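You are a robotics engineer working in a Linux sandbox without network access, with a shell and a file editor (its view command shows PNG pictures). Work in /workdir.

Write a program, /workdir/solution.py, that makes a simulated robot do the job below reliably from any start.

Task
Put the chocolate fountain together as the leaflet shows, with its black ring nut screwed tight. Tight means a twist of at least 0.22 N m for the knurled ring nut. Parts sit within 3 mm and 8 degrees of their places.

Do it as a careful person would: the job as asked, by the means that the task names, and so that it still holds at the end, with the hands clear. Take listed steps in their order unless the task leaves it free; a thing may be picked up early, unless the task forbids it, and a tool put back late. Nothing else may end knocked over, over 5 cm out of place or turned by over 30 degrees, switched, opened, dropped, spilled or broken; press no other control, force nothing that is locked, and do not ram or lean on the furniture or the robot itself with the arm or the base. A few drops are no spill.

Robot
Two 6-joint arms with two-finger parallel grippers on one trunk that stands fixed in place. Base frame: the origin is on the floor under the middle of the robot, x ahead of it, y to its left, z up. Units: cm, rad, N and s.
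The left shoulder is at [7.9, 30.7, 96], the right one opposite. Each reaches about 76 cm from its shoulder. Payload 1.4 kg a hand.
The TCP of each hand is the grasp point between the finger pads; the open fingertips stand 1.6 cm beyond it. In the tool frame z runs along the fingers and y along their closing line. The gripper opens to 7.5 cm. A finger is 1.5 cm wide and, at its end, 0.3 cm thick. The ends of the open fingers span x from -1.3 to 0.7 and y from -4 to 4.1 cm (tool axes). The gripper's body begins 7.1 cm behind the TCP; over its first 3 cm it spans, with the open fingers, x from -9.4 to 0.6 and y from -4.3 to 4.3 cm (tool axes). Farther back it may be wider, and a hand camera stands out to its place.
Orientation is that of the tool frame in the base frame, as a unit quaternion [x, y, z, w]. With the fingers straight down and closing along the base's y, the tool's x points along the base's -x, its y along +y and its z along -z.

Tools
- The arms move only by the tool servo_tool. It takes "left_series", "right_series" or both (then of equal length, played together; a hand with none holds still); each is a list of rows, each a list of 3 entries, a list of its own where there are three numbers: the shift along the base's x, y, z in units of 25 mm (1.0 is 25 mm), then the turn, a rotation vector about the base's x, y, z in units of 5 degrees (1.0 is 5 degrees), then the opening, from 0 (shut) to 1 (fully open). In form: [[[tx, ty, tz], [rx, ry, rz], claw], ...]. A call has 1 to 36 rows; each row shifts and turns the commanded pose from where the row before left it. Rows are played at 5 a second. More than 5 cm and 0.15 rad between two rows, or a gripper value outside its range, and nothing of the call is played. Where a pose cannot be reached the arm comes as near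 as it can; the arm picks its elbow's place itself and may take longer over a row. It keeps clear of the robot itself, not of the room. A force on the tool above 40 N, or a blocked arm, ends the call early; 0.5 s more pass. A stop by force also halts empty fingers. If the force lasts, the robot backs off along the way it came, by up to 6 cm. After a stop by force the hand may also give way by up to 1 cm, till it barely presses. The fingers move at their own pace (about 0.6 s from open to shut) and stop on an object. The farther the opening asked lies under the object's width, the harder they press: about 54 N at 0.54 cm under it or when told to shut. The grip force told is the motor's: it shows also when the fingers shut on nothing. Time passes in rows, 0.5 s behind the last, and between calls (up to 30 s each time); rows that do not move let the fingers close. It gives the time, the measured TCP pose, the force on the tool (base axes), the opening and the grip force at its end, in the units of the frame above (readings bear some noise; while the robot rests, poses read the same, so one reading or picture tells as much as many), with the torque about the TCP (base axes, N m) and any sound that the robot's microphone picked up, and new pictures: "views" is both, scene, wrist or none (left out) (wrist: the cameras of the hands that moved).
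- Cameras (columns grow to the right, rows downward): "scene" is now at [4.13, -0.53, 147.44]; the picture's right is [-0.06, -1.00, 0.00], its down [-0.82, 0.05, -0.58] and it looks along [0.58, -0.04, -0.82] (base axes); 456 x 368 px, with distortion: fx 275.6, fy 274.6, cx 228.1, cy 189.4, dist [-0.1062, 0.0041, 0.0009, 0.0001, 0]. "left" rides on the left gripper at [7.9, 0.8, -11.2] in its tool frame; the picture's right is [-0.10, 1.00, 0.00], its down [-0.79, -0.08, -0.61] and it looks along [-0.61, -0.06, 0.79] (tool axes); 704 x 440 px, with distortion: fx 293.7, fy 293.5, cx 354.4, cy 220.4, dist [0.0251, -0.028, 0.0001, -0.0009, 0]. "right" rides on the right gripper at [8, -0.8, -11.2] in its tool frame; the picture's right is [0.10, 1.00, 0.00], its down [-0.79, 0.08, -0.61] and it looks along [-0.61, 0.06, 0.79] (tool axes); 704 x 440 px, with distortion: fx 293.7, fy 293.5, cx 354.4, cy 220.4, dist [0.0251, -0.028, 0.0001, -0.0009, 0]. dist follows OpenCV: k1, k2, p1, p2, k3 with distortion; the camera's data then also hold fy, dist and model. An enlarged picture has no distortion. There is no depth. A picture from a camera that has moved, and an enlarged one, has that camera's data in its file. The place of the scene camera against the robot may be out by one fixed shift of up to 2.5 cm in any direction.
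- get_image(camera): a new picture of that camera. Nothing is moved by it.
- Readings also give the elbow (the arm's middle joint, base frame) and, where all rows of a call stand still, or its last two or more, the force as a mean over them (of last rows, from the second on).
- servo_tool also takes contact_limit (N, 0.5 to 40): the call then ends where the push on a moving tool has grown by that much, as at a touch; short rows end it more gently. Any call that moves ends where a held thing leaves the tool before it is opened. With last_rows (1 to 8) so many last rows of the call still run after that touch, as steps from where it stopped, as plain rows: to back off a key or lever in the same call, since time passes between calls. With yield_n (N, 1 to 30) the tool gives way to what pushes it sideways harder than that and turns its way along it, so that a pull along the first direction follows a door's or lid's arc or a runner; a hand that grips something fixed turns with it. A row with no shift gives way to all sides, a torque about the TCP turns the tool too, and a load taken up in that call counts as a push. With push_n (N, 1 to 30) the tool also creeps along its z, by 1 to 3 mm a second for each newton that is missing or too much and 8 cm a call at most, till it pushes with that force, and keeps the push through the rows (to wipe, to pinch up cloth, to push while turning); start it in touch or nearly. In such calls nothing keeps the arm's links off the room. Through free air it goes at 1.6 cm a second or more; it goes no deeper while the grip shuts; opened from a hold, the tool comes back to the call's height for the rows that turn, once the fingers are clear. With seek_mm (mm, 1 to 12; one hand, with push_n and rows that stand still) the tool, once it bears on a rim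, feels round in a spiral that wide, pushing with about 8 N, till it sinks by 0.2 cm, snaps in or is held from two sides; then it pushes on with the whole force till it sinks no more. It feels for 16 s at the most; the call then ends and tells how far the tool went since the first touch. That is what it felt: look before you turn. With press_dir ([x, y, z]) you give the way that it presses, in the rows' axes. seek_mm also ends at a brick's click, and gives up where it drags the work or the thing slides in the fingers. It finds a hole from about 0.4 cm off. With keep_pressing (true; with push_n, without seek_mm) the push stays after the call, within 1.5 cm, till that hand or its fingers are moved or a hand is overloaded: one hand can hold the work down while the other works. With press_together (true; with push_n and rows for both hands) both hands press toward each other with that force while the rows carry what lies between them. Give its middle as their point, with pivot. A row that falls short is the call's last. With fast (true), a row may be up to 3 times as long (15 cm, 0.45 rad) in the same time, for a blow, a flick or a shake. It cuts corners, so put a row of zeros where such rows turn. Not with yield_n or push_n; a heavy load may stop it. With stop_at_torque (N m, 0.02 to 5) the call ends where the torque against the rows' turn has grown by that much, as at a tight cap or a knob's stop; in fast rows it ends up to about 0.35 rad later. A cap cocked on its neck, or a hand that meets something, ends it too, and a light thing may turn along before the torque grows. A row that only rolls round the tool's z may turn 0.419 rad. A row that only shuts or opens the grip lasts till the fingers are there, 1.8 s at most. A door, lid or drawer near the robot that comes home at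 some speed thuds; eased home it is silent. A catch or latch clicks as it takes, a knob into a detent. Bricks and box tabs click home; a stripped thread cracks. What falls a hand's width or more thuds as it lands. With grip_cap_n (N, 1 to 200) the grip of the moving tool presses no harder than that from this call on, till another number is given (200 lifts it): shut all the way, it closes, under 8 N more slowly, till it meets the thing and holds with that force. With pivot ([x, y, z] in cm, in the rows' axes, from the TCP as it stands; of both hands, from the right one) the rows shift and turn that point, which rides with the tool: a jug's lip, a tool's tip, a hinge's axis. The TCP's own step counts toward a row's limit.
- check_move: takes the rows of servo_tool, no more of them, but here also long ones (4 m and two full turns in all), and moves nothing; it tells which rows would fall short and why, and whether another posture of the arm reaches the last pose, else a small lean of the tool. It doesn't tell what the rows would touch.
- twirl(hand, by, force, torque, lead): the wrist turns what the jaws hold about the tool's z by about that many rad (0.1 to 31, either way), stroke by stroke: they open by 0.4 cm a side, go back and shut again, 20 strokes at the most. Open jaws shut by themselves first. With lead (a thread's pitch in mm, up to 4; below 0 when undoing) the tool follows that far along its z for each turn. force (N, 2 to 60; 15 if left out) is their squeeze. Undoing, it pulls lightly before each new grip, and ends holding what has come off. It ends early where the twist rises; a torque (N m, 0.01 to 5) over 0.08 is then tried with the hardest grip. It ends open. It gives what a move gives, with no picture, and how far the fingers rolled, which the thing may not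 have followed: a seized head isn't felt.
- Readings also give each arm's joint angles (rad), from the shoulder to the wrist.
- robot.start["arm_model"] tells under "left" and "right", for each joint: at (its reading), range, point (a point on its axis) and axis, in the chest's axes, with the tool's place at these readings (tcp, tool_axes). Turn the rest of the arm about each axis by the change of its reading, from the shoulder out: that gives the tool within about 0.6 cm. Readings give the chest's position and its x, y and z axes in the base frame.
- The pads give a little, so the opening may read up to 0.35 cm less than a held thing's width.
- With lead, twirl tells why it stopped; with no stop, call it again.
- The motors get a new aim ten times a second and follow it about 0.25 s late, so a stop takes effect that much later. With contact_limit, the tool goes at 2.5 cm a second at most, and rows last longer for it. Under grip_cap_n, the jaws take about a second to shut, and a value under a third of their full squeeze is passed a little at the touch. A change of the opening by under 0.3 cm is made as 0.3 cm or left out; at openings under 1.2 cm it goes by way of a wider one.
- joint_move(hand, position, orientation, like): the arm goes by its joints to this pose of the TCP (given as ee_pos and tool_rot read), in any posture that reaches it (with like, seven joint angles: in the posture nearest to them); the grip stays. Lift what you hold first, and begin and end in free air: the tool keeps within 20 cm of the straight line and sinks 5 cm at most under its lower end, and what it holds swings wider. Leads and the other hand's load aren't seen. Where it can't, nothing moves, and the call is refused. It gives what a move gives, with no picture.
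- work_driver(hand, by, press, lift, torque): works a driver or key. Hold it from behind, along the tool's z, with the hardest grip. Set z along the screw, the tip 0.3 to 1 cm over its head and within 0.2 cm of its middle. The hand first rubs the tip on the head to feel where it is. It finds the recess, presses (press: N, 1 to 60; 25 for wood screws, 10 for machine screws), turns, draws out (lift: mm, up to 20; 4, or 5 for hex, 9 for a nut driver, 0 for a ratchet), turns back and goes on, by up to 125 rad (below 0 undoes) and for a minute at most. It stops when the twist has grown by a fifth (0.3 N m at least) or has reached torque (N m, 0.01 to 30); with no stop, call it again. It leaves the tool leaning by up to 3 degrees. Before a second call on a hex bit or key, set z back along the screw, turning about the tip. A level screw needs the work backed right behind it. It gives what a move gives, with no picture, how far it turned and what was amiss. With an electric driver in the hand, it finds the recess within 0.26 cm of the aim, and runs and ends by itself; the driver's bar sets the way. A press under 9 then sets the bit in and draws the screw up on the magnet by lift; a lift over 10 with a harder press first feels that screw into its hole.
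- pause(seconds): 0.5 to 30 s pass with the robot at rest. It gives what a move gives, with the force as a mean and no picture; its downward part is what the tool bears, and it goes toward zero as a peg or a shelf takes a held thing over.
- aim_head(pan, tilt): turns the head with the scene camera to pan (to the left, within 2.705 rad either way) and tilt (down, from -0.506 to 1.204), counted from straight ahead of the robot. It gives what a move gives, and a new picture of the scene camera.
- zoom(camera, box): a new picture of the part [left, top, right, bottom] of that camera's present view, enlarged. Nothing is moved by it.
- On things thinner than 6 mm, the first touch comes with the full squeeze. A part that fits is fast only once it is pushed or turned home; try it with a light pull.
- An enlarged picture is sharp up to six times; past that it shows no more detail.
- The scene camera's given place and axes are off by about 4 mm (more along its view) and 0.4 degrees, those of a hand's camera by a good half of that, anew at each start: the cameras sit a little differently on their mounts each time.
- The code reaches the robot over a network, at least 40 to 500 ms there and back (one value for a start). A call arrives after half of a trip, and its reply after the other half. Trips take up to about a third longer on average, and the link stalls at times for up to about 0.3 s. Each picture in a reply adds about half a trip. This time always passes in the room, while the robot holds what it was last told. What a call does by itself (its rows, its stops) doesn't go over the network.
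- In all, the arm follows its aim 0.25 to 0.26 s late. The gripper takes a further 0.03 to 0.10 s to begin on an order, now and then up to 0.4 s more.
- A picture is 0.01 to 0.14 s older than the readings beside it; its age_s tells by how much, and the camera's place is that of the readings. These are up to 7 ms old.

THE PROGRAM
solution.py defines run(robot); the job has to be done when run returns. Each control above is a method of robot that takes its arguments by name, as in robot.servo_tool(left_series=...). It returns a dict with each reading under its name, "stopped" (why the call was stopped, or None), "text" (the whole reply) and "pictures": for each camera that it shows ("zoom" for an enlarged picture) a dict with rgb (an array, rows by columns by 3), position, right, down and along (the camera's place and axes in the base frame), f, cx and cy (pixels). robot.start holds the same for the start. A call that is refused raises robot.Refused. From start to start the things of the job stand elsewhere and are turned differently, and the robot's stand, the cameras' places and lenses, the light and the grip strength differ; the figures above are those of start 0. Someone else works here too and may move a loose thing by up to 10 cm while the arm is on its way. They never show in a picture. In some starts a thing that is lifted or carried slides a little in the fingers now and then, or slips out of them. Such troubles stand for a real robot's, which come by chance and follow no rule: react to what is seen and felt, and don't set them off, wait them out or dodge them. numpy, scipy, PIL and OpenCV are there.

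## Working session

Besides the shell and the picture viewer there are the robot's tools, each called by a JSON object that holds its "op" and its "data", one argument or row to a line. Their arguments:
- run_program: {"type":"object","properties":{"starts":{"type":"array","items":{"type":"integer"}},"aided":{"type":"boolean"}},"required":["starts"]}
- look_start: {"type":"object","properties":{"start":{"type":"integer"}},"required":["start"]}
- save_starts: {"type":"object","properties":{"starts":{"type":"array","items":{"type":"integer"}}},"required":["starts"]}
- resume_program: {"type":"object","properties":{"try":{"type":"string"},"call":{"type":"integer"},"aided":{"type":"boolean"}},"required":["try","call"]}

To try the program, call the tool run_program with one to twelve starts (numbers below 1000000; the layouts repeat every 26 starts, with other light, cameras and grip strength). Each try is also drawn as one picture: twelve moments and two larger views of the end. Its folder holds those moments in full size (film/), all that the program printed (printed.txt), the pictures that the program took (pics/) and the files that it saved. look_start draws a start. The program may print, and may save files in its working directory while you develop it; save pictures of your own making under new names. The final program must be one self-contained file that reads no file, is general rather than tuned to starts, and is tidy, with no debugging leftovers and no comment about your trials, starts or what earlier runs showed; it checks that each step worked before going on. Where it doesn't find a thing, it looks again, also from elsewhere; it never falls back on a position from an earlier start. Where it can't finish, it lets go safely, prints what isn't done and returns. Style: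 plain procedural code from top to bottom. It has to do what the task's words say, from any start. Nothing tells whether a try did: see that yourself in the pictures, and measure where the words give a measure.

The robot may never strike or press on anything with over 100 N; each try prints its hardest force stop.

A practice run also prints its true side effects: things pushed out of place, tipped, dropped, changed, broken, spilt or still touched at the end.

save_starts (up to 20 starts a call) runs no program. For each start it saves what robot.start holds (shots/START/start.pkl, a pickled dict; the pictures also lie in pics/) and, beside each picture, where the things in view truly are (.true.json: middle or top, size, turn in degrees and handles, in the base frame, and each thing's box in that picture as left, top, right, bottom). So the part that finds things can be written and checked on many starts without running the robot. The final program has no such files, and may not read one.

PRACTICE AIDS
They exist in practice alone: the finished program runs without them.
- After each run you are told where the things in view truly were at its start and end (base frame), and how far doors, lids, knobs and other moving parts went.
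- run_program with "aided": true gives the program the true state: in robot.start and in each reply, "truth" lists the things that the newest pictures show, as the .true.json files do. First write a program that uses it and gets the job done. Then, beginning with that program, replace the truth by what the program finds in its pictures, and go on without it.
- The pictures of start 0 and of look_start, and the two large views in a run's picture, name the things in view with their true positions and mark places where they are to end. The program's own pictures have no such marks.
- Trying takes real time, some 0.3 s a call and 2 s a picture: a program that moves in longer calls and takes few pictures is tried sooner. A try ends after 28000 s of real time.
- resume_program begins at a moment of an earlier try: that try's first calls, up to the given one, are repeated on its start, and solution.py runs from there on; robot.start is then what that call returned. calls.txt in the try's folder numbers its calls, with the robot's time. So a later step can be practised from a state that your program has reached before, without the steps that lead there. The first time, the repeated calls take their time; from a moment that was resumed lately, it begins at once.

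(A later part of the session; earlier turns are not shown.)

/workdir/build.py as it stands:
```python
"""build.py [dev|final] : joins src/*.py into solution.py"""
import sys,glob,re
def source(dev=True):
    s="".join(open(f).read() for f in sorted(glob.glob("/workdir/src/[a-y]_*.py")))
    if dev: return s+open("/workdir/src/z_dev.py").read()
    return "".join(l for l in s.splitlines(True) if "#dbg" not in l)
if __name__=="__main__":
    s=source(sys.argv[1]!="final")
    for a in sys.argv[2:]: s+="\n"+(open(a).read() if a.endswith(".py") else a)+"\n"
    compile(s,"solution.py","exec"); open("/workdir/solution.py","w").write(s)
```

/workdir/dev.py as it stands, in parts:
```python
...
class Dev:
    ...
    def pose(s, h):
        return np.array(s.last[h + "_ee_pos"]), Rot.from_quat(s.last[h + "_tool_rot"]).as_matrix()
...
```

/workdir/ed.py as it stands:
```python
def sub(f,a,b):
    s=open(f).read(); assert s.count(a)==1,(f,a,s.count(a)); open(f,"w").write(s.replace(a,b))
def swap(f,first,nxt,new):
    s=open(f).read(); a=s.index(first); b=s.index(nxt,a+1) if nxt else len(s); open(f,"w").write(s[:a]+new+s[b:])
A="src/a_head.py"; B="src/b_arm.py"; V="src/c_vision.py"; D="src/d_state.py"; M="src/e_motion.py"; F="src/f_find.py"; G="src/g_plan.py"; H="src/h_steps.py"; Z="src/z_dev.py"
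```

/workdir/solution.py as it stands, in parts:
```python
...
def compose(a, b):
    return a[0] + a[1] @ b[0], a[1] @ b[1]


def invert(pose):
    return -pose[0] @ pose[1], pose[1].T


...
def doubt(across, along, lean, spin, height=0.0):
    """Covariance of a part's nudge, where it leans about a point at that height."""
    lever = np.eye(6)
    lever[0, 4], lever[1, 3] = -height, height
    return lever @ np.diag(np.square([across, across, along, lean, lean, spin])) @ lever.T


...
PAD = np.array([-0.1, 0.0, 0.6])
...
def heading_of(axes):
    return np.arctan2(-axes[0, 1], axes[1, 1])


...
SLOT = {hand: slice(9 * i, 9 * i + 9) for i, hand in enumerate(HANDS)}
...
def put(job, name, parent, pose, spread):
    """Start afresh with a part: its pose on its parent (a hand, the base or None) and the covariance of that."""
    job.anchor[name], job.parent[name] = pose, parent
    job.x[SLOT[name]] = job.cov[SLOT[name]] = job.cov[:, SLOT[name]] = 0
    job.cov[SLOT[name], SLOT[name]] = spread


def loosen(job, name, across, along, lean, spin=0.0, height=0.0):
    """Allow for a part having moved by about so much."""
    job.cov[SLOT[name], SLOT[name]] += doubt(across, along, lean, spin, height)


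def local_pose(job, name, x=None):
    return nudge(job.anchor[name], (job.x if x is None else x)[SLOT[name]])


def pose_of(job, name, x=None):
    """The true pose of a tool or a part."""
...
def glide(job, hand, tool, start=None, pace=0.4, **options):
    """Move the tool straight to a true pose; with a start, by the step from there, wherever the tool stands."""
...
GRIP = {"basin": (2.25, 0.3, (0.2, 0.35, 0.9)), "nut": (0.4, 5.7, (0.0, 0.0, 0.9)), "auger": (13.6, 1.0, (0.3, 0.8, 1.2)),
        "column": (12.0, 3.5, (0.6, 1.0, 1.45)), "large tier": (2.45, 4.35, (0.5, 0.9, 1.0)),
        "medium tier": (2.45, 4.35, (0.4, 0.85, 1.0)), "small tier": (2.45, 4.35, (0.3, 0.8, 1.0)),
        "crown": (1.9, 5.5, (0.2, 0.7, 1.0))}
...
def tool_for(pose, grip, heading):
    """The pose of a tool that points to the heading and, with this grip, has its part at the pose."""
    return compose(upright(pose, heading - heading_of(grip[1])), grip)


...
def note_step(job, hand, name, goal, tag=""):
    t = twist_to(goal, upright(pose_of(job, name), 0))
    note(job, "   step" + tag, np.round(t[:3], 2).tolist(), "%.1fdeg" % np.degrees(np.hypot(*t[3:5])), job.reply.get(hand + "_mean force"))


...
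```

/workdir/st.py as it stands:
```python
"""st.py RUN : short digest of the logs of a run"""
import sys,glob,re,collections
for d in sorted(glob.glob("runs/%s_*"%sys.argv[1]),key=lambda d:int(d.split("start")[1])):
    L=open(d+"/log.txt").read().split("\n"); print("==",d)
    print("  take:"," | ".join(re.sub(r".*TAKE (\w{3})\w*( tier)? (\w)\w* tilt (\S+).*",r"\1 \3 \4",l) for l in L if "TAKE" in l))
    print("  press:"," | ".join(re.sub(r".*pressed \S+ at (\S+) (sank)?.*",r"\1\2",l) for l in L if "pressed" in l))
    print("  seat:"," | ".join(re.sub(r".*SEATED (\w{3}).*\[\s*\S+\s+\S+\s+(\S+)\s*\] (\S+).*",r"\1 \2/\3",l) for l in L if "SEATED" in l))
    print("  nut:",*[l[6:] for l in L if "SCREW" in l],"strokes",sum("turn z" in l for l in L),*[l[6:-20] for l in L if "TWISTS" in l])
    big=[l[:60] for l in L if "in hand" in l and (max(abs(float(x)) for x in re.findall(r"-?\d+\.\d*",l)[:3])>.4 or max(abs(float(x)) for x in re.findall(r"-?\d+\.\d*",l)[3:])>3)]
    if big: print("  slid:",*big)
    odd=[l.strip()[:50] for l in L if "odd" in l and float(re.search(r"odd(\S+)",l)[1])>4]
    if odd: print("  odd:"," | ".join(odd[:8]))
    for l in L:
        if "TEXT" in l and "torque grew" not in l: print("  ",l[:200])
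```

```bash
cd /workdir && cat src/h_steps.py
```

```text
# ---------------------------------------------------------------- taking a part

def calibrate(job, hand):
    """Look at the base and the parts round it, to learn the errors of the arm."""
    job.cov[SLOT[hand], SLOT[hand]] += np.diag(ARM_ERROR ** 2)
    base = pose_of(job, "base")[0]
    away = unit((base - shoulder(hand)) * (1, 1, 0))
    marks = [name for name in ("base", "basin", "large tier", "medium tier", "small tier", "column") if name in job.anchor]
    if "basin" in assembly(job):
        marks.remove("base")
    tools = [(base - short * away + 24 * UP, tool_axes(np.arctan2(away[1], away[0]), 0.1 + short / 60)) for short in range(14, 44, 4)]
    for tool in [tool for tool in tools if read_joints(job, hand, tool)[1] > 0.25][:3:2]:
        travel(job, hand, tool)
        if look(job, hand, marks, least=0.4):
            job.calibrated.add(hand)
            break
    park(job, hand)
    find_base(job)
    if np.linalg.norm(pose_of(job, "base")[0] - base) > 1 or hand not in job.calibrated:
        job.calibrated.discard(hand)
        raise Trouble(f"the {hand} camera did not find the base where it was")


def review(job, wanted):
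    """With the arms out of the way, see where everything is, and make sure that the arms' errors are known."""
    for hand in HANDS:
        park(job, hand)
    find_base(job)
    if not any(held_by(job, hand) for hand in HANDS):
        find_parts(job, wanted)
        for hand in HANDS:
            if hand not in job.calibrated:
                calibrate(job, hand)


def holds(job, hand, name):
    return job.width[hand] > max(0.4 * GRIP[name][1], GRIP[name][1] - 0.8)


def see_load(job, hand, name):
    """See how the held part lies in the fingers, in which it may have slid."""
    for camera, slid, least in ((hand, 0.1, 0.42), (hand, 0.5, 0.26), ("scene", 0.3, 0.36), (hand, 1.2, 0.28)):
        loosen(job, name, slid / 2, slid, slid / 5, slid / 5, GRIP[name][0])
        if holds(job, hand, name) and look(job, camera, [name], least=least):
            return
    raise Trouble(f"the {name} is not in the fingers as it should be")


def see_part(job, hand, name):
    """See a part that is to be taken, which may have been pushed a little."""
    for moved, least in ((0.3, 0.42), (0.9, 0.28)):
        loosen(job, job.parent[name] or name, moved, moved ** 2 / 2, moved ** 2 / 40)
        if look(job, hand, [name], least=least):
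            return
    raise Trouble(f"the {hand} camera does not find the {name}")


def reach_for(job, hand, name, grip, heading):
    """Bring the open fingers round a part, looking at it on the way."""
    job.claw[hand] = opening(name) / 7.5
    if HEIGHT[name] > 10:
        top = on_axis(pose_of(job, name), HEIGHT[name] + 3)
        travel(job, hand, within_reach(job, hand, [(top - back * ring(heading), tool_axes(heading, 0.3 + back / 40))
                                                   for back in (12, 15, 18, 21, 24)]))
        see_part(job, hand, name)
    tool = tool_for(pose_of(job, name), grip, heading)
    travel(job, hand, within_reach(job, hand, [backed(tool, distance) for distance in (10, 7, 4)]))
    for distance, within in ((3, 0.25), (0, 0.12)):
        see_part(job, hand, name)
        settle(job, hand, backed(tool_for(pose_of(job, name), grip, heading), distance), within)


def lift_clear(job, hand, name):
    """Draw the held part up off the fountain, if it is on it."""
    seat = seat_pose(job, name)
    place = inward(seat, pose_of(job, name)[0])
    if np.hypot(*place[:2]) < 3 and place[2] < entry(name) + 1:
        glide(job, hand, shifted(pose_of(job, hand), (entry(name) + 1.8 - place[2]) * seat[1][:, 2]), pace=0.25)


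def take(job, hand, name, grip, heading):
    """Grip a part and lift it."""
    note(job, "TAKE", name, hand, "tilt %.2f heading %.2f" % (angle(grip[1][:, 2], -UP), heading), np.round(pose_of(job, name)[0], 1))  #dbg
    reach_for(job, hand, name, grip, heading)
    pose = pose_of(job, name)
    set_claw(job, hand, 0)
    note(job, "grip", job.width[hand], job.reply[hand + "_gripper_force"])  #dbg
    if not holds(job, hand, name):
        raise Trouble(f"the fingers missed the {name}")
    if job.parent[name] is None and name != "auger" and angle(pose[1][:, 2], UP) < 0.05:
        job.spots.append(pose)
    job.taken = pose_of(job, hand)
    put(job, name, hand, compose(invert(job.taken), pose), doubt(0.2, 0.15, 0.04, 0.04, GRIP[name][0]))
    glide(job, hand, shifted(job.taken, 3 * pose[1][:, 2]))
    lift_clear(job, hand, name)
    see_load(job, hand, name)
    note_grip(job, name, grip)  #dbg


# ---------------------------------------------------------------- setting it down

def carry(job, hand, name, goal, rise):
    """Bring the held part upright over a goal, some way more than rise above it."""
    grip = invert(local_pose(job, name))
    worth, heading = best_heading(job, hand, name, grip, goal, rise + 2, surroundings(job))
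    note(job, "carry merit %.2f heading %.2f" % (worth, heading))  #dbg
    if worth < -0.07:
        raise Trouble(f"the {name} cannot be set down as it is held")
    travel(job, hand, within_reach(job, hand, [tool_for(raised(goal, rise + gap), grip, heading) for gap in (4, 3, 2)]))


def see_seat(job, hand, name):
    """See how the held part stands to the fountain."""
    stack = assembly(job)
    for moved in (0.05, 0.7):
        loosen(job, "base", moved, moved / 5, 0.001)
        found = look(job, "scene", stack + [name]) + look(job, hand, [name] + stack, [name, stack[0]])
        if set(found) & set(stack):
            note(job, "off", np.round(inward(seat_pose(job, name), pose_of(job, name)[0]), 2))  #dbg
            return
    raise Trouble("the fountain is not where it was")


def height_over(job, name, goal):
    return inward(goal, pose_of(job, name)[0])[2]


def descend(job, hand, name, goal, floor, free):
    """Lower the held part toward a goal, steering it while it is higher than free.

    It stops at the height floor, or where it stays behind the command. Gives by how much it does.
    """
    lags = []
    while (height := height_over(job, name, goal)) > floor:
        tool = pose_of(job, hand)
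        if height > free:
            centred = tool_for(raised(goal, height), invert(local_pose(job, name)), heading_of(tool[1]))
            tool = nudge(tool, 0.6 * twist_to(tool, centred))
        step = 1.0 if 3.6 < height < entry(name) - 1.5 else 0.4
        glide(job, hand, shifted(tool, -step * goal[1][:, 2]))
        lags.append(step - height + height_over(job, name, goal))
        note_step(job, hand, name, goal)  #dbg
        pressed = np.cumsum(lags[:-4:-1]).max()
        if pressed > (0.6 if len(lags) > 3 else 1.0) or sum(lags) > 3:
            return pressed
    return 0.0


def swivel(job, hand, pose, grip, first, last, step=0.135, **options):
    """Swing the hand round a part's axis from one heading to another."""
    headings = np.linspace(first, last, int(np.ceil(abs(last - first) / step + 1e-6)) + 1)
    aims = [arm_chain(hand, read_joints(job, hand, tool_for(pose, grip, heading))[0])[1] for heading in headings]
    return play(job, hand, aims[1:], start=aims[0], **options)


def swing_range(job, hand, name, grip, pose, heading, span):
    """The headings, counter-clockwise end first, between which the hand can swing round a part."""
    obstacles, ends = surroundings(job, name), []
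    for way in (0.1, -0.1):
        end = heading
        while abs(end - heading) < span - 0.05 and merit(job, hand, name, grip, pose, end + way, 1, obstacles) > 0.5:
            end += way
        ends.append(end)
    return ends


def meet_pin(job, hand, goal):
    """Turn the pressing auger to and fro till it sinks onto its six-sided pin."""
    height, heading = height_over(job, "auger", goal), heading_of(pose_of(job, hand)[1])
    pose, grip, now = raised(goal, height), invert(local_pose(job, "auger")), heading
    for end in swing_range(job, hand, "auger", grip, pose, heading, 0.7):
        while abs(end - now) > 0.05 and height_over(job, "auger", goal) > height - 0.3:
            swivel(job, hand, pose, grip, now, now := now + 0.1 * np.sign(end - now), 0.06)
            note_step(job, hand, "auger", goal, "w")  #dbg


def press_home(job, hand, name, goal, free, enough):
    """Lower the held part till it bears, and work it down if that is too high. Tells whether it is down."""
    for _ in range(4):
        pressed = descend(job, hand, name, goal, -1.5, free)
        height = height_over(job, name, goal)
        on_pin = name == "auger" and enough < height < 1.75
        if on_pin:
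            meet_pin(job, hand, goal)
        glide(job, hand, shifted(pose_of(job, hand), max(pressed - height + height_over(job, name, goal), 0) * goal[1][:, 2]))
        if height > enough and not on_pin:
            play(job, hand, [], 3, push_n=7, seek_mm=4, press_dir=list(-goal[1][:, 2]))
            note_step(job, hand, name, goal, "seek")  #dbg
        sank = height_over(job, name, goal) < height - 0.25
        note(job, "pressed %.2f at %.2f" % (pressed, height), "sank" if sank else "", job.reply.get(hand + "_mean force"))  #dbg
        if not sank:
            break
    return height_over(job, name, goal) < enough


def insert(job, hand, name):
    """Put the held part onto the fountain; the nut as far as its thread."""
    carry(job, hand, name, seat_pose(job, name), entry(name))
    grip = invert(local_pose(job, name))  #dbg
    see_load(job, hand, name)
    note_grip(job, name, grip)  #dbg
    for part in {"auger", "column"} & set(assembly(job)):
        loosen(job, part, 0.01, 0.01, 0.008)
    free = {"auger": 2.1, "column": 2.6}.get(name, entry(name) + 0.1)
    for _ in range(4):
        see_seat(job, hand, name)
        seat = seat_pose(job, name)
        hover = raised(seat, min(height_over(job, name, seat), entry(name) + 2.5))
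        settle(job, hand, tool_for(hover, invert(local_pose(job, name)), heading_of(pose_of(job, hand)[1])), 0.3)
        descend(job, hand, name, seat, entry(name) + 1.2, free)
        see_seat(job, hand, name)
        if press_home(job, hand, name, seat_pose(job, name), free, 1.35 if name == "nut" else 0.7):
            return
        lift_clear(job, hand, name)
        see_load(job, hand, name)
    raise Trouble(f"the {name} does not go down to its seat")


def back_off(job, hand):
    tool = pose_of(job, hand)
    glide(job, hand, within_reach(job, hand, [backed(tool, distance) for distance in (5, 4, 3)] + [shifted(tool, 3 * UP)]))


def release(job, hand, name):
    """Leave the held part on the fountain."""
    pose = compose(invert(pose_of(job, "base")), pose_of(job, name))
    set_claw(job, hand, opening(name))
    put(job, name, "base", (pose[0] * UP, swing(pose[1][:, 2], UP) @ pose[1]), doubt(0.04, 0.3, 0.015, 0.05))
    back_off(job, hand)


def check_seat(job, hand, name, most):
    """See, from near and from afar, that a part sits upright on the fountain and at most so far above its seat."""
    loosen(job, "base", 0.15, 0.02, 0.001)
    found = look(job, hand, assembly(job), [name])
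    park(job, hand)
    loosen(job, name, 0.01, 0.1, 0.005)
    if name not in found + look(job, "scene", assembly(job)[::-1], [name, "basin"]):
        put(job, name, None, pose_of(job, name), vague(name))
        raise Trouble(f"the {name} is not to be seen in its seat")
    off = twist_to(seat_pose(job, name), upright(pose_of(job, name), 0))
    note(job, "SEATED", name, np.round(off[:3], 2), "%.1f deg" % np.degrees(np.hypot(*off[3:5])))  #dbg
    if off[2] > most or np.hypot(*off[:2]) > 0.25 or np.hypot(*off[3:5]) > 0.12:
        raise Trouble(f"the {name} is not in its seat")
    if name != "nut":
        pose = local_pose(job, name)
        put(job, name, "base", (np.r_[pose[0][:2], SEAT[name][0]], pose[1]), doubt(0.04, 0.04, 0.008, 0.05))


def set_aside(job, hand, name, spots):
    """Stand the held part on the first of these spots that the hand can serve."""
    grip, obstacles = invert(local_pose(job, name)), surroundings(job)
    spot = next((spot for spot in spots if best_heading(job, hand, name, grip, spot, 2, obstacles)[0] > 0), None)
    if spot is None:
        raise Trouble(f"no room to set the {name} down")
    carry(job, hand, name, spot, 0)
    press_home(job, hand, name, spot, 1.0, np.inf)
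    pose = pose_of(job, name)
    set_claw(job, hand, opening(name))
    put(job, name, None, pose, vague(name))
    back_off(job, hand)


def mount(job, name):
    """Take a part and put it on the fountain, by way of the table if one grip cannot do it."""
    hand = job.parent.get(name)
    while hand not in HANDS:
        (hand, grip, heading), spot = plan_way(job, name)
        take(job, hand, name, grip, heading)
        if spot:
            set_aside(job, hand, name, [spot])
            review(job, name)
            hand = None
    insert(job, hand, name)
    release(job, hand, name)
    check_seat(job, hand, name, 1.3 if name == "nut" else 0.25)


# ---------------------------------------------------------------- the ring nut

STIFF = 0.18  # N m beyond the joints' friction, at which a stroke stops
TIGHT = 0.40  # N m as read: the 0.22 that is asked, the joints' friction and a margin


def grip_nut(job, hand, grip, heading):
    """Let the nut go, swing the hand to the heading, look, and grip again. Gives the nut's height over its seat."""
    set_claw(job, hand, opening("nut"))
    height = local_pose(job, "nut")[0][2]
    put(job, "nut", "base", (height * UP, np.eye(3)), doubt(0.03, 0.12, 0.015, 0.5))
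    swivel(job, hand, pose_of(job, "nut"), grip, heading_of(pose_of(job, hand)[1]), heading)
    for moved in (0.06, 0.5):
        loosen(job, "base", moved, 0.02, 0.001)
        if "nut" in look(job, hand, ["basin", "nut", "base"], ["nut"]):
            height = local_pose(job, "nut")[0][2]
            settle(job, hand, tool_for(raised(pose_of(job, "base"), height), grip, heading), 0.15)
            set_claw(job, hand, 0)
            return height - SEAT["nut"][0]
    raise Trouble("the nut is not to be seen on its thread")


def turn_nut(job, hand, grip, first, last, push, step):
    """Turn the gripped nut under a light push. Tells whether the whole stroke was made."""
    pose = raised(pose_of(job, "base"), local_pose(job, "nut")[0][2])
    glide(job, hand, shifted(pose_of(job, hand), -push * UP), still=0)
    whole = swivel(job, hand, pose, grip, first, last, step, stop_at_torque=STIFF if last < first else 1.0)
    rep(job, hand, "turn z %.2f lean %.1f" % (local_pose(job, "nut")[0][2] - SEAT["nut"][0], np.degrees(angle(local_pose(job, "nut")[1][:, 2], UP))))  #dbg
    if whole:
        glide(job, hand, shifted(pose_of(job, hand), push * UP), still=0)
    return whole


def tighten(job, hand, grip, heading):
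    """Turn the gripped nut on in small steps till the twist reads tight, pushing ever harder so that the base stays."""
    pose, push, twists = raised(pose_of(job, "base"), SEAT["nut"][0]), 0.0, [0.0]
    while len(twists) < 16 and sum(twist > TIGHT for twist in twists) < 2:
        more = 0.7 if not push else 0.12 * (0.2 < twists[-1] < TIGHT)
        glide(job, hand, shifted(pose_of(job, hand), -more * UP), still=0)
        swivel(job, hand, pose, grip, heading, heading := heading - (0.005 if twists[-1] > TIGHT else 0.02))
        twists.append(job.reply[hand + "_torque"][2])
        push += more
    note(job, "TWISTS", twists, "push %.1f" % push, job.reply[hand + "_mean force"])  #dbg
    glide(job, hand, shifted(pose_of(job, hand), push * UP))
    return sum(twist > TIGHT for twist in twists) > 1


def screw_nut(job, name):
    """Turn the nut down its thread, stroke by stroke, till it bears the full twist in its seat."""
    plan = plan_grip(job, name, pose_of(job, name), pose_of(job, name), 3)
    if not plan:
        raise Trouble("no hand can turn the nut")
    hand, grip, heading = plan
    reach_for(job, hand, name, grip, heading)
    first, last = swing_range(job, hand, name, grip, pose_of(job, name), heading, 1.4)
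    note(job, "SCREW", hand, "tilt %.2f range %.2f %.2f" % (angle(grip[1][:, 2], -UP), first, last))  #dbg
    middle, stops = (first + last) / 2, 0
    for _ in range(int(120 / max(first - last, 1))):
        height = grip_nut(job, hand, grip, first)
        if turn_nut(job, hand, grip, first, last, 0.3, 0.135 if height > 0.12 else 0.05):
            continue
        stops += 1
        if height > 0.25 and stops % 2 == 0:
            # Stiff while it is still high: it is cocked, so undo it and begin anew.
            for _ in range(int(42 * max(1 - height, 0) / (first - last)) + 1):
                grip_nut(job, hand, grip, last)
                turn_nut(job, hand, grip, last, first, 0.0, 0.135)
        elif height <= 0.25 and grip_nut(job, hand, grip, middle + 0.15) < 0.15 and tighten(job, hand, grip, middle + 0.15):
            set_claw(job, hand, opening(name))
            return back_off(job, hand)
        if stops > 5:
            break
    raise Trouble("the nut does not come tight")


# ---------------------------------------------------------------- the whole job

def recover(job, name, keep):
    """After trouble, get the hands clear. A part still held stays in the hand, or with keep false is set down."""
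    for hand in HANDS:
        if held_by(job, hand) and holds(job, hand, name):
            lift_clear(job, hand, name)
            if not keep:
                set_aside(job, hand, name, free_spots(job, name))
        elif np.linalg.norm(pose_of(job, hand)[0] - park_pose(hand)[0]) > 8:
            if held_by(job, hand):
                put(job, name, None, (np.r_[pose_of(job, name)[0][:2], job.table], np.eye(3)), vague(name))
            job.calibrated.discard(hand)
            set_claw(job, hand, opening(name))
            if clearance(outward(pose_of(job, hand), hand_points(job.width[hand])), surroundings(job)) < 2.5:
                back_off(job, hand)


def persist(job, step, name):
    """Do a step; where it goes wrong, look round and try again."""
    for attempt in range(8):
        try:
            if attempt:
                recover(job, name, attempt % 2)
            review(job, name)
            return step(job, name)
        except (Trouble, job.robot.Refused) as trouble:
            print(f"{name}: {trouble}")
            note(job, "TROUBLE", traceback.format_exc()[-600:] if not isinstance(trouble, Trouble) else "")  #dbg
    raise Trouble(f"giving up on the {name}")


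def inspect(job, name):
    """With the hands away, see that the finished fountain stands whole."""
    for part in assembly(job)[:-2]:
        loosen(job, part, 0.02, 0.2, 0.01)
    if name not in look(job, "scene", assembly(job), [name]):
        raise Trouble(f"the {name} is not to be seen in its seat")
    note(job, "FINAL", *["%s %.2f" % (n[:5], height_over(job, n, seat_pose(job, n))) for n in SEAT])  #dbg
    for part in SEAT:
        if height_over(job, part, seat_pose(job, part)) > 0.3:
            print(f"The {part} seems to stand too high.")


def run(robot):
    job = new_job(robot)
    steps = [(mount, name) for name in SEAT] + [(inspect, "crown")]
    steps.insert(2, (screw_nut, "nut"))
    try:
        unfold(job)
        while steps:
            save(job, "%d" % len(steps))  #dbg
            persist(job, *steps[0])
            steps.pop(0)
        print("The fountain is together and its nut is tight.")
    except (Trouble, robot.Refused) as trouble:
        print(f"Stopped, {trouble}. Not done: " + ", ".join(f"{step.__name__} ({name})" for step, name in steps))
        try:
            recover(job, steps[0][1], False)
            for hand in HANDS:
                park(job, hand)
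        except (Trouble, robot.Refused) as trouble:
            print(f"The hands are not clear: {trouble}")
    summary(job)  #dbg
```

```bash
cd /workdir && cat > /tmp/edit1.py <<'EOF'
exec(open("ed.py").read())
sub(H,'''def see_load(job, hand, name):
    """See how the held part lies in the fingers, in which it may have slid."""
    for camera, slid, least in ((hand, 0.1, 0.42), (hand, 0.5, 0.26), ("scene", 0.3, 0.36), (hand, 1.2, 0.28)):
        loosen(job, name, slid / 2, slid, slid / 5, slid / 5, GRIP[name][0])
''','''def grip_doubt(pose, shifts, turns):
    """Covariance of a held part's nudge, where it shifts along the tool's axes and turns about them at the pads."""
    back = pose[1].T
    lever = np.block([[back, back @ np.cross(np.eye(3), pose[0] - PAD).T], [0 * back, back]])
    return lever @ np.diag(np.square([*shifts, *turns])) @ lever.T


def see_load(job, hand, name):
    """See how the held part lies in the fingers, in which it may have slid."""
    for camera, slid, least in ((hand, 0.1, 0.42), (hand, 0.5, 0.26), ("scene", 0.3, 0.36), (hand, 1.2, 0.28)):
        job.cov[SLOT[name], SLOT[name]] += slid ** 2 * grip_doubt(local_pose(job, name), (0.8, 0.15, 0.8), (0.07, 0.22, 0.07))
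''')
sub(H,'''    put(job, name, hand, compose(invert(job.taken), pose), doubt(0.2, 0.15, 0.04, 0.04, GRIP[name][0]))
''','''    held = compose(invert(job.taken), pose)
    put(job, name, hand, held, grip_doubt(held, (0.18, 0.2, 0.18), (0.045, 0.04, 0.045)))
''')
sub(H,'''            note_step(job, hand, name, goal, "seek")  #dbg
''','''            note_step(job, hand, name, goal, "seek")  #dbg
            glide(job, hand, tool_for((pose_of(job, name)[0], goal[1]), invert(local_pose(job, name)), heading_of(pose_of(job, hand)[1])))
''')
EOF
python /tmp/edit1.py && python build.py dev && grep -c "" solution.py
```

```text
1583
```

{"op": "run_program", "data": {
  "starts": [1,4,5,6,7,8],
  "aided": true
}}

```text
start 1: the program ran to its end; ended at 1093 s after 601 calls; force stops 0; side effects: none; picture: runs/024_start1/film.png
truly, at the start (base frame, cm): fountain base middle [49.4, 19.4, 78.3], turned 3.0 degrees; fountain basin middle [49.3, 44.7, 76.7], turned -85.0 degrees; fountain auger middle [45.6, -19.6, 82.8], turned -96.0 degrees; fountain column middle [62.5, -13.4, 82.1], turned 155.0 degrees; large fountain tier middle [53.2, -0.3, 77.1], turned 2.0 degrees; medium fountain tier middle [34.2, -2.6, 77.1], turned -38.0 degrees; small fountain tier middle [33.4, -21.1, 77.1], turned -101.0 degrees; fountain crown middle [31.5, 54.5, 76.6], turned 167.0 degrees; knurled ring nut middle [34.3, 33.0, 75.8], turned 13.0 degrees; green peg board middle [44.8, -12.0, 75.3], turned -96.0 degrees; green draining board middle [44.5, 44.4, 74.5], turned -85.0 degrees
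truly, at the end (base frame, cm): fountain base middle [49.4, 19.5, 78.3], turned 2.0 degrees; fountain basin middle [49.5, 19.7, 81.9], turned -110.0 degrees; fountain auger middle [49.4, 19.8, 88.0], turned -59.0 degrees; fountain column middle [49.4, 19.8, 88.3], turned -167.0 degrees; large fountain tier middle [49.5, 19.8, 86.5], turned 91.0 degrees; medium fountain tier middle [49.5, 19.8, 89.7], turned 11.0 degrees; small fountain tier middle [49.5, 19.7, 92.9], turned -54.0 degrees; fountain crown middle [49.4, 19.7, 96.6], turned 87.0 degrees; knurled ring nut middle [49.4, 19.8, 81.4], turned -11.0 degrees; green draining board middle [44.5, 44.4, 74.5], turned -85.0 degrees
 1090 FINAL basin 0.00 nut 0.00 auger 0.02 colum 0.00 large -0.02 mediu -0.02 small -0.01 crown 0.01
The fountain is together and its nut is tight.
sim 1090 s, looks 159

start 4: the program ran to its end; ended at 1280 s after 997 calls; force stops 0; side effects: wj crown on the floor; picture: runs/024_start4/film.png
truly, at the start (base frame, cm): fountain base middle [41.1, -2.2, 78.3], turned -104.0 degrees; fountain basin middle [44.8, 19.2, 76.7], turned -95.0 degrees; fountain auger middle [41.7, -34.8, 82.8], turned -92.0 degrees; fountain column middle [60.9, -34.2, 82.1], turned -152.0 degrees; large fountain tier middle [52.9, -21.1, 77.1], turned -110.0 degrees; medium fountain tier middle [27.1, -21.7, 77.1], turned 145.0 degrees; small fountain tier middle [30.4, -40.4, 76.9], turned 125.0 degrees; fountain crown middle [29.9, 39.3, 76.6], turned -125.0 degrees; knurled ring nut middle [25.9, 17.6, 75.4], turned 43.0 degrees; green draining board middle [42.5, 27.5, 74.5], turned -95.0 degrees; green peg board middle [40.5, -27.3, 75.3], turned -92.0 degrees
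truly, at the end (base frame, cm): fountain base middle [41.0, -1.9, 78.3], turned -107.0 degrees; fountain basin middle [41.2, -2.1, 81.9], turned -129.0 degrees; fountain auger middle [41.3, -2.0, 88.0], turned -47.0 degrees; fountain column middle [41.3, -2.0, 88.3], turned -105.0 degrees; large fountain tier middle [41.2, -2.0, 86.5], turned -82.0 degrees; medium fountain tier middle [41.4, -2.0, 89.7], turned -179.0 degrees; small fountain tier middle [41.3, -1.9, 92.9], turned -164.0 degrees; fountain crown middle [-67.9, 55.0, 2.5], turned 104.0 degrees; knurled ring nut middle [41.3, -2.0, 81.4], turned -86.0 degrees
small tier: the right camera does not find the small tier
  859 TROUBLE 
crown: the left arm was stopped: stopped in row 9 (left hand): the held thing left the tool; the commanded pose is now the measured one
  965 TROUBLE 
crown: the left camera does not find the crown
 1092 TROUBLE 
crown: no hand can bring the crown to its seat
 1189 TROUBLE 
crown: no hand can bring the crown to its seat
 1263 TROUBLE 
crown: no hand can bring the crown to its seat
 1263 TROUBLE 
crown: no hand can bring the crown to its seat
 1263 TROUBLE 
crown: no hand can bring the crown to its seat
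 1263 TROUBLE 
crown: no hand can bring the crown to its seat
 1263 TROUBLE 
Stopped, giving up on the crown. Not done: mount (crown), inspect (crown)
sim 1263 s, looks 324

start 5: the program ran to its end; ended at 150 s after 155 calls; force stops 0; side effects: none; picture: runs/024_start5/film.png
truly, at the start (base frame, cm): fountain base middle [36.4, 16.0, 78.3], turned 84.0 degrees; fountain basin middle [46.9, 46.3, 76.7], turned -11.0 degrees; fountain auger middle [42.6, -20.0, 82.8], turned -90.0 degrees; fountain column middle [59.0, -7.0, 82.1], turned 106.0 degrees; large fountain tier middle [48.6, -7.5, 77.1], turned -90.0 degrees; medium fountain tier middle [28.9, 0.7, 76.8], turned 78.0 degrees; small fountain tier middle [33.5, -23.2, 77.1], turned -78.0 degrees; fountain crown middle [24.8, 49.8, 76.2], turned 84.0 degrees; knurled ring nut middle [27.4, 36.2, 75.7], turned -172.0 degrees; green peg board middle [41.1, -12.5, 75.3], turned -90.0 degrees; green draining board middle [42.2, 42.7, 74.5], turned -84.0 degrees
truly, at the end (base frame, cm): fountain base middle [36.4, 16.0, 78.3], turned 84.0 degrees; fountain basin middle [36.2, 16.0, 81.9], turned -55.0 degrees; fountain auger middle [42.6, -20.0, 82.8], turned -90.0 degrees; fountain column middle [59.0, -7.0, 82.1], turned 106.0 degrees; large fountain tier middle [48.6, -7.5, 77.1], turned -90.0 degrees; medium fountain tier middle [28.9, 0.7, 76.8], turned 78.0 degrees; small fountain tier middle [33.5, -23.2, 77.1], turned -78.0 degrees; fountain crown middle [24.8, 49.8, 76.2], turned 84.0 degrees; knurled ring nut middle [27.4, 36.2, 75.7], turned -172.0 degrees; green draining board middle [42.2, 42.7, 74.5], turned -84.0 degrees
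nut: no hand can bring the nut to its seat
  121 TROUBLE 
nut: no hand can bring the nut to its seat
  121 TROUBLE 
nut: no hand can bring the nut to its seat
  121 TROUBLE 
nut: no hand can bring the nut to its seat
  121 TROUBLE 
nut: no hand can bring the nut to its seat
  121 TROUBLE 
nut: no hand can bring the nut to its seat
  121 TROUBLE 
nut: no hand can bring the nut to its seat
  121 TROUBLE 
nut: no hand can bring the nut to its seat
  121 TROUBLE 
Stopped, giving up on the nut. Not done: mount (nut), screw_nut (nut), mount (auger), mount (column), mount (large tier), mount (medium tier), mount (small tier), mount (crown), inspect (crown)
sim 121 s, looks 89

start 6: the program ran to its end; ended at 979 s after 618 calls; force stops 0; side effects: none; picture: runs/024_start6/film.png
truly, at the start (base frame, cm): fountain base middle [40.2, -1.5, 78.3], turned -61.0 degrees; fountain basin middle [51.2, 32.5, 76.7], turned 137.0 degrees; fountain auger middle [47.6, -35.0, 82.8], turned -90.0 degrees; fountain column middle [74.2, -27.6, 82.1], turned 49.0 degrees; large fountain tier middle [62.0, -14.2, 76.7], turned 90.0 degrees; medium fountain tier middle [46.6, -19.3, 77.1], turned -173.0 degrees; small fountain tier middle [40.3, -31.1, 77.1], turned 87.0 degrees; fountain crown middle [33.3, 32.5, 76.6], turned -161.0 degrees; knurled ring nut middle [32.5, 16.8, 75.4], turned -30.0 degrees; green peg board middle [46.1, -27.5, 75.3], turned -90.0 degrees; green draining board middle [46.5, 30.2, 74.5], turned -87.0 degrees
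truly, at the end (base frame, cm): fountain base middle [40.4, -1.4, 78.3], turned -62.0 degrees; fountain basin middle [40.6, -1.3, 81.9], turned 94.0 degrees; fountain auger middle [40.7, -1.2, 88.0], turned -3.0 degrees; fountain column middle [40.7, -1.2, 88.3], turned 121.0 degrees; large fountain tier middle [40.7, -1.2, 86.5], turned 78.0 degrees; medium fountain tier middle [40.7, -1.2, 89.7], turned -148.0 degrees; small fountain tier middle [40.7, -1.2, 92.9], turned 150.0 degrees; fountain crown middle [40.7, -1.2, 96.6], turned 107.0 degrees; knurled ring nut middle [40.7, -1.2, 81.4], turned -57.0 degrees
basin: the left arm was stopped: stopped in row 5 (left hand): the held thing left the tool; the commanded pose is now the measured one
   91 TROUBLE 
  977 FINAL basin -0.02 nut -0.01 auger -0.01 colum -0.03 large -0.01 mediu 0.00 small -0.01 crown 0.02
The fountain is together and its nut is tight.
sim 977 s, looks 174

start 7: the program ran to its end; ended at 957 s after 626 calls; force stops 0; side effects: none; picture: runs/024_start7/film.png
truly, at the start (base frame, cm): fountain base middle [50.3, 20.3, 78.3], turned -14.0 degrees; fountain basin middle [59.5, 47.0, 76.7], turned -169.0 degrees; fountain auger middle [56.1, -13.1, 82.8], turned -87.0 degrees; fountain column middle [64.6, -12.7, 83.1], turned -87.0 degrees; large fountain tier middle [66.2, -0.9, 77.1], turned -150.0 degrees; medium fountain tier middle [40.1, 2.3, 77.0], turned -119.0 degrees; small fountain tier middle [41.1, -11.1, 77.1], turned 101.0 degrees; fountain crown middle [39.7, 61.5, 76.1], turned 50.0 degrees; knurled ring nut middle [41.2, 40.1, 75.8], turned -50.0 degrees; green peg board middle [54.3, -5.7, 75.3], turned -87.0 degrees; green draining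 board middle [54.1, 48.6, 74.5], turned -83.0 degrees
truly, at the end (base frame, cm): fountain base middle [50.0, 21.3, 78.3], turned -24.0 degrees; fountain basin middle [50.2, 21.5, 81.9], turned 135.0 degrees; fountain auger middle [50.1, 21.5, 88.0], turned -28.0 degrees; fountain column middle [50.1, 21.6, 88.3], turned -51.0 degrees; large fountain tier middle [50.2, 21.5, 86.5], turned -135.0 degrees; medium fountain tier middle [50.2, 21.6, 89.7], turned -57.0 degrees; small fountain tier middle [50.2, 21.6, 92.9], turned 134.0 degrees; fountain crown middle [50.2, 21.5, 96.6], turned -15.0 degrees; knurled ring nut middle [50.1, 21.5, 81.4], turned -92.0 degrees
small tier: the left arm was stopped: stopped in row 5 (left hand): the held thing left the tool; the commanded pose is now the measured one
  813 TROUBLE 
  956 FINAL basin -0.01 nut 0.01 auger 0.01 colum 0.00 large -0.03 mediu -0.03 small -0.03 crown 0.01
The fountain is together and its nut is tight.
sim 956 s, looks 169

start 8: the program ran to its end; ended at 1047 s after 602 calls; force stops 0; side effects: none; picture: runs/024_start8/film.png
truly, at the start (base frame, cm): fountain base middle [48.8, 6.4, 78.3], turned 88.0 degrees; fountain basin middle [53.3, 42.3, 76.7], turned -160.0 degrees; fountain auger middle [44.9, -28.9, 82.8], turned -88.0 degrees; fountain column middle [58.1, -29.0, 83.1], turned -109.0 degrees; large fountain tier middle [59.2, -10.2, 76.7], turned -94.0 degrees; medium fountain tier middle [31.4, -9.7, 76.9], turned -88.0 degrees; small fountain tier middle [37.0, -32.5, 77.1], turned -163.0 degrees; fountain crown middle [34.2, 44.4, 76.2], turned 160.0 degrees; knurled ring nut middle [30.3, 28.8, 75.6], turned 89.0 degrees; green peg board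 middle [43.1, -21.5, 75.3], turned -88.0 degrees; green draining board middle [47.9, 32.0, 74.5], turned -107.0 degrees
truly, at the end (base frame, cm): fountain base middle [49.5, 6.0, 78.3], turned 86.0 degrees; fountain basin middle [49.1, 6.0, 81.9], turned 154.0 degrees; fountain auger middle [49.2, 6.0, 88.0], turned -35.0 degrees; fountain column middle [49.2, 6.1, 88.3], turned -72.0 degrees; large fountain tier middle [49.2, 6.1, 86.5], turned -85.0 degrees; medium fountain tier middle [49.2, 6.1, 89.7], turned -131.0 degrees; small fountain tier middle [49.3, 6.1, 92.9], turned -163.0 degrees; fountain crown middle [49.2, 6.1, 96.6], turned 36.0 degrees; knurled ring nut middle [49.2, 6.0, 81.4], turned -144.0 degrees
 1045 FINAL basin -0.05 nut -0.02 auger 0.00 colum -0.01 large 0.02 mediu 0.01 small 0.00 crown 0.03
The fountain is together and its nut is tight.
sim 1045 s, looks 160
```

```bash
cd /workdir && python st.py 024; grep -n -A40 "TAKE crown" runs/024_start4/log.txt | head -70 | cut -c1-200
```

```text
== runs/024_start1
  take: bas l 0.33 | nut l 0.15 | aug l 1.05 | col r 1.45 | lar l 0.92 | med l 0.80 | sma l 0.77 | cro l 0.73
  press: -0.12 | 0.80 | -0.38 | 3.53sank | -0.54 | -0.03 | -0.03 | 0.08 | 0.01
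  seat: bas -0./0.1 | nut 0.81/0.2 | aug 0.07/0.1 | col 0.13/0.1 | lar -0./0.3 | med 0.01/0.4 | sma 0.01/0.4 | cro 0.02/0.3
  nut: SCREW left tilt 0.15 range 1.14 -1.66 strokes 14 TWISTS [0.0, 0.07, 0.19, 0.25, 0.32, 0.39, 0.38, 0.42, 0.44] push 1.2 
     735    TEXT the right tool went since the first touch: [0.03, -0.03, -0.02]
== runs/024_start4
  take: bas l 0.33 | nut r 0.60 | aug r 0.75 | col r 1.02 | lar r 0.92 | med l 0.80 | sma r 0.77 | sma r 0.77 | cro l 0.60 | cro l 0.60
  press: -0.12 | 1.79sank | 0.90 | 0.06 | 2.00sank | 0.22 | -0.01 | 0.08 | 0.05
  seat: bas 0.05/0.1 | nut 0.8/0.3 | aug 0.06/0.1 | col 0.11/0.1 | lar 0.01/0.2 | med 0.04/0.3 | sma 0.03/0.1
  nut: SCREW left tilt 0.30 range 0.67 -2.13 strokes 14 TWISTS [0.0, 0.12, 0.27, 0.27, 0.33, 0.38, 0.44, 0.42] push 1.2
  slid:    92 in hand [-0.59 -0.13  0.  ] [-1.5  0.4  0. ]
  odd: large s0.56 n55 odd4.5 d0.26 0.1deg
     191    TEXT the right tool went since the first touch: [-0.05, 0.02, -0.88]
     191    TEXT stopped in row 3 (right hand): it sank and bears again, or is held from two sides; the commanded pose is now the measured one
     674    TEXT the right tool went since the first touch: [0.03, 0.02, -0.05]
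     965    TEXT heard: thud
     965    TEXT stopped in row 9 (left hand): the held thing left the tool; the commanded pose is now the measured one
     966    TEXT heard: thud, thud
== runs/024_start5
  take: bas l 0.33
  press: -0.07
  seat: bas -0./0.1
  nut: strokes 0
== runs/024_start6
  take: bas l 0.33 | bas l 0.33 | nut r 0.30 | aug r 0.75 | col r 1.31 | lar r 1.00 | med r 0.80 | sma r 0.77 | cro l 0.60
  press: -0.11 | 0.81 | 1.52sank | -0.02 | 1.61sank | -0.36 | -0.09 | -0.04 | 0.04 | -0.02
  seat: bas -0./0.0 | nut 0.8/0.2 | aug 0.07/0.1 | col 0.09/0.1 | lar -0.01/0.2 | med -0.03/0.2 | sma 0.01/0.2 | cro 0.03/0.1
  nut: SCREW right tilt 0.30 range 2.08 -0.72 strokes 14 TWISTS [0.0, 0.15, 0.23, 0.29, 0.36, 0.36, 0.37, 0.47, 0.43] push 1.3 
  slid:   626 in hand [-0.68 -0.12 -0.36] [-0.4  0.5 -0. ]
  odd: 635 look 109 r: colum s0.47 n179 odd6.0 d1.06 2.4d
      91    TEXT stopped in row 5 (left hand): the held thing left the tool; the commanded pose is now the measured one
     696    TEXT the right tool went since the first touch: [0.07, 0.0, -0.14]
== runs/024_start7
  take: bas l 0.33 | nut l 0.15 | aug l 1.05 | col r 1.45 | lar l 0.92 | med l 0.80 | sma l 0.77 | sma l 0.77 | cro l 0.73
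  press: -0.14 | 0.81 | 0.95sank | -0.51 | 13.24sank | -0.06 | -0.02 | -0.14 | -0.01 | 0.00
  seat: bas -0.01/0.0 | nut 0.8/0.3 | aug 0.04/0.1 | col 0.17/0.3 | lar -0.04/0.3 | med -0.02/0.5 | sma 0.01/0.5 | cro 0.03/0.3
  nut: SCREW left tilt 0.15 range 1.19 -1.61 strokes 14 TWISTS [0.0, 0.11, 0.24, 0.28, 0.4, 0.37, 0.42, 0.45] push 1
  slid:    86 in hand [-0.94 -0.    0.26] [-0.2 -0.2  0. ]    92 in hand [-0.05  0.06  0.44] [-0.7 -1.2  0. ]   499 in hand [-0.15  0.11 -0.41] [-0.1  0.4 -0. ]   570 in hand [-0.82  0.06  0.15] [-1.   2.3 -0. ]   577 in hand [0.76 0.39 0.11] [ 1.5 -1.7  0. ]
  odd: 92 look 21 l: basin s0.66 n410 odd6.1 d0.66 1.4deg | 570 look 98 r: colum s0.57 n122 odd4.6 d1.41 2.4de
     813    TEXT stopped in row 5 (left hand): the held thing left the tool; the commanded pose is now the measured one
== runs/024_start8
  take: bas l 0.33 | nut l 0.00 | aug r 0.75 | col r 1.02 | lar r 1.00 | med r 0.80 | sma r 0.77 | cro l 0.73
  press: -0.05 | 1.81sank | 0.30 | 2.11sank | 0.22 | 1.94sank | -0.26 | -0.17 | -0.08 | -0.03 | -0.04
  seat: bas 0.03/0.1 | nut 0.79/0.2 | aug -0.01/0.2 | col -0.17/0.9 | lar 0.02/0.1 | med 0.04/0.1 | sma 0.04/0.3 | cro 0.03/0.2
  nut: SCREW left tilt 0.30 range 0.88 -1.92 strokes 14 TWISTS [0.0, 0.1, 0.29, 0.33, 0.37, 0.38, 0.49, 0.46] push 1.2
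     208    TEXT the left tool went since the first touch: [-0.05, -0.01, -0.31]
     616    TEXT the right tool went since the first touch: [0.54, 0.25, -0.8]
     727    TEXT the right tool went since the first touch: [-0.03, -0.18, -0.15]
618:  948 TAKE crown left tilt 0.60 heading 1.57 [30.5 39.4 75.9]
619-  948 travel left height 88 short -1.0 ends 6.0 6.0
620-  954 look 159 l: crown s0.58 n331 odd2.4 d1.23 1.6deg 
621-  957 look 160 l: crown s0.61 n447 odd1.5 d0.27 0.5deg 
622-  960 grip 5.4 56.8
623-  962 look 161 l: crown s0.53 n362 odd1.2 d0.25 0.3deg 
624-  962 in hand [ 0.05 -0.22 -0.07] [0.2 0.2 0. ]
625-  962 carry merit 2.00 heading -0.73
626-  962 travel left height 98 short 0.4 ends 1.9 4.1
627-  965    move l 38 [-10.78  41.58  -6.95] [ -75.4   -3.1 -105. ] [0.3, -0.9, -0.4] stopped in row 9 (left hand): the held thing left the tool; the commanded pose is now the measured one
628-  965    TEXT heard: thud
629-  965    TEXT stopped in row 9 (left hand): the held thing left the tool; the commanded pose is now the measured one
630-  965 TROUBLE 
631-  966    TEXT heard: thud, thud
632-  966 travel left height 98 short -2.0 ends 6.0 6.0
633-  970 look 162 s: small s0.49 n219 odd0.5 d0.10 0.0deg 
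634-           mediu s0.65 n140 odd0.3 d0.03 0.0deg 
635-           large s0.71 n165 odd1.0 d0.05 0.0deg 
636-           colum s0.59 n44 odd0.7 d0.04 0.1deg 
637-           auger s0.41 n20 odd0.5 d0.00 0.0deg 
638-           basin s0.78 n392 odd0.9 d0.02 0.1deg 
639-           base s0.28 n13 odd0.0 d0.01 0.1deg REJECTED
640-  970 look 163 s: crown s0.10 n202 odd0.0 d1.40 6.9deg REJECTED
641-  970 hits
642-  970 hits
643-  970 hits crown 0.31 (71,-19) crown 0.31 (73,-19)
644-  970 look 164 s: crown s0.25 n190 odd0.0 d0.26 5.3deg REJECTED
645-  970 look 165 s: crown s0.26 n186 odd0.0 d0.58 8.0deg REJECTED
646-  970 look 166 s: crown s0.31 n181 odd0.0 d0.51 7.0deg REJECTED
647-  970 look 167 s: crown s0.23 n166 odd0.0 d0.34 8.5deg REJECTED
648-  970 hits crown 0.37 (73,-19) crown 0.32 (81,-1) crown 0.30 (70,-18)
649-  970 look 168 s: crown s0.28 n181 odd0.0 d0.49 6.3deg REJECTED
650-  970 look 169 s: crown s0.26 n177 odd0.0 d0.44 1.5deg REJECTED
651-  970 look 170 s: crown s0.24 n184 odd0.0 d0.27 6.1deg REJECTED
652-  970 look 171 s: crown s0.27 n191 odd0.0 d0.37 3.9deg REJECTED
653-  970 look 172 s: crown s0.22 n193 odd0.0 d0.61 4.7deg REJECTED
654-  970 look 173 s: crown s0.26 n169 odd0.0 d0.13 0.9deg REJECTED
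655-  970 look 174 s: crown s0.28 n170 odd0.0 d0.45 9.9deg REJECTED
656-  970 look 175 s: crown s0.19 n114 odd0.0 d0.22 0.6deg REJECTED
657-  995 hits crown 0.36 (72,-19) crown 0.31 (68,-4)
658-  995 look 176 s: crown s0.25 n178 odd0.0 d1.01 7.4deg REJECTED
--
720: 1087 TAKE crown left tilt 0.60 heading 1.56 [30.3 39.3 74.9]
721- 1087 travel left height 87 short -0.7 ends 6.0 6.0
722- 1092 look 220 l: crown s0.04 n319 odd0.0 d1.75 8.1deg REJECTED
723- 1092 look 221 l: crown s0.03 n317 odd0.0 d1.74 10.1deg REJECTED
724- 1092 TROUBLE 
725- 1094 travel left height 87 short -0.8 ends 6.0 6.0
726- 1098 look 222 s: small s0.51 n218 odd0.6 d0.15 0.1deg 
727-           mediu s0.64 n140 odd0.2 d0.04 0.0deg 
728-           large s0.71 n165 odd0.9 d0.10 0.0deg 
729-           colum s0.65 n44 odd0.6 d0.07 0.1deg 
730-           auger s0.37 n20 odd0.4 d0.01 0.0deg 
731-           basin s0.78 n392 odd0.8 d0.05 0.1deg 
732-           base s0.27 n13 odd0.0 d0.01 0.0deg REJECTED
733- 1098 look 223 s: crown s0.10 n193 odd0.0 d1.67 0.9deg REJECTED
734- 1098 hits
735- 1098 hits
736- 1098 hits crown 0.33 (73,-19)
737- 1098 look 224 s: crown s0.27 n180 odd0.0 d0.47 8.5deg REJECTED
738- 1098 look 225 s: crown s0.30 n189 odd0.0 d0.79 6.3deg REJECTED
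739- 1098 look 226 s: crown s0.24 n167 odd0.0 d0.31 5.4deg REJECTED
740- 1098 look 227 s: crown s0.25 n185 odd0.0 d0.27 5.9deg REJECTED
741- 1098 hits crown 0.37 (73,-19) crown 0.30 (81,-1)
742- 1098 look 228 s: crown s0.27 n186 odd0.0 d0.52 5.1deg REJECTED
743- 1098 look 229 s: crown s0.29 n174 odd0.0 d0.11 6.4deg REJECTED
744- 1098 look 230 s: crown s0.26 n193 odd0.0 d0.58 1.8deg REJECTED
745- 1098 look 231 s: crown s0.30 n179 odd0.0 d0.95 10.1deg REJECTED
746- 1098 look 232 s: crown s0.23 n167 odd0.0 d0.25 1.0deg REJECTED
747- 1098 look 233 s: crown s0.19 n196 odd0.0 d0.66 4.9deg REJECTED
```

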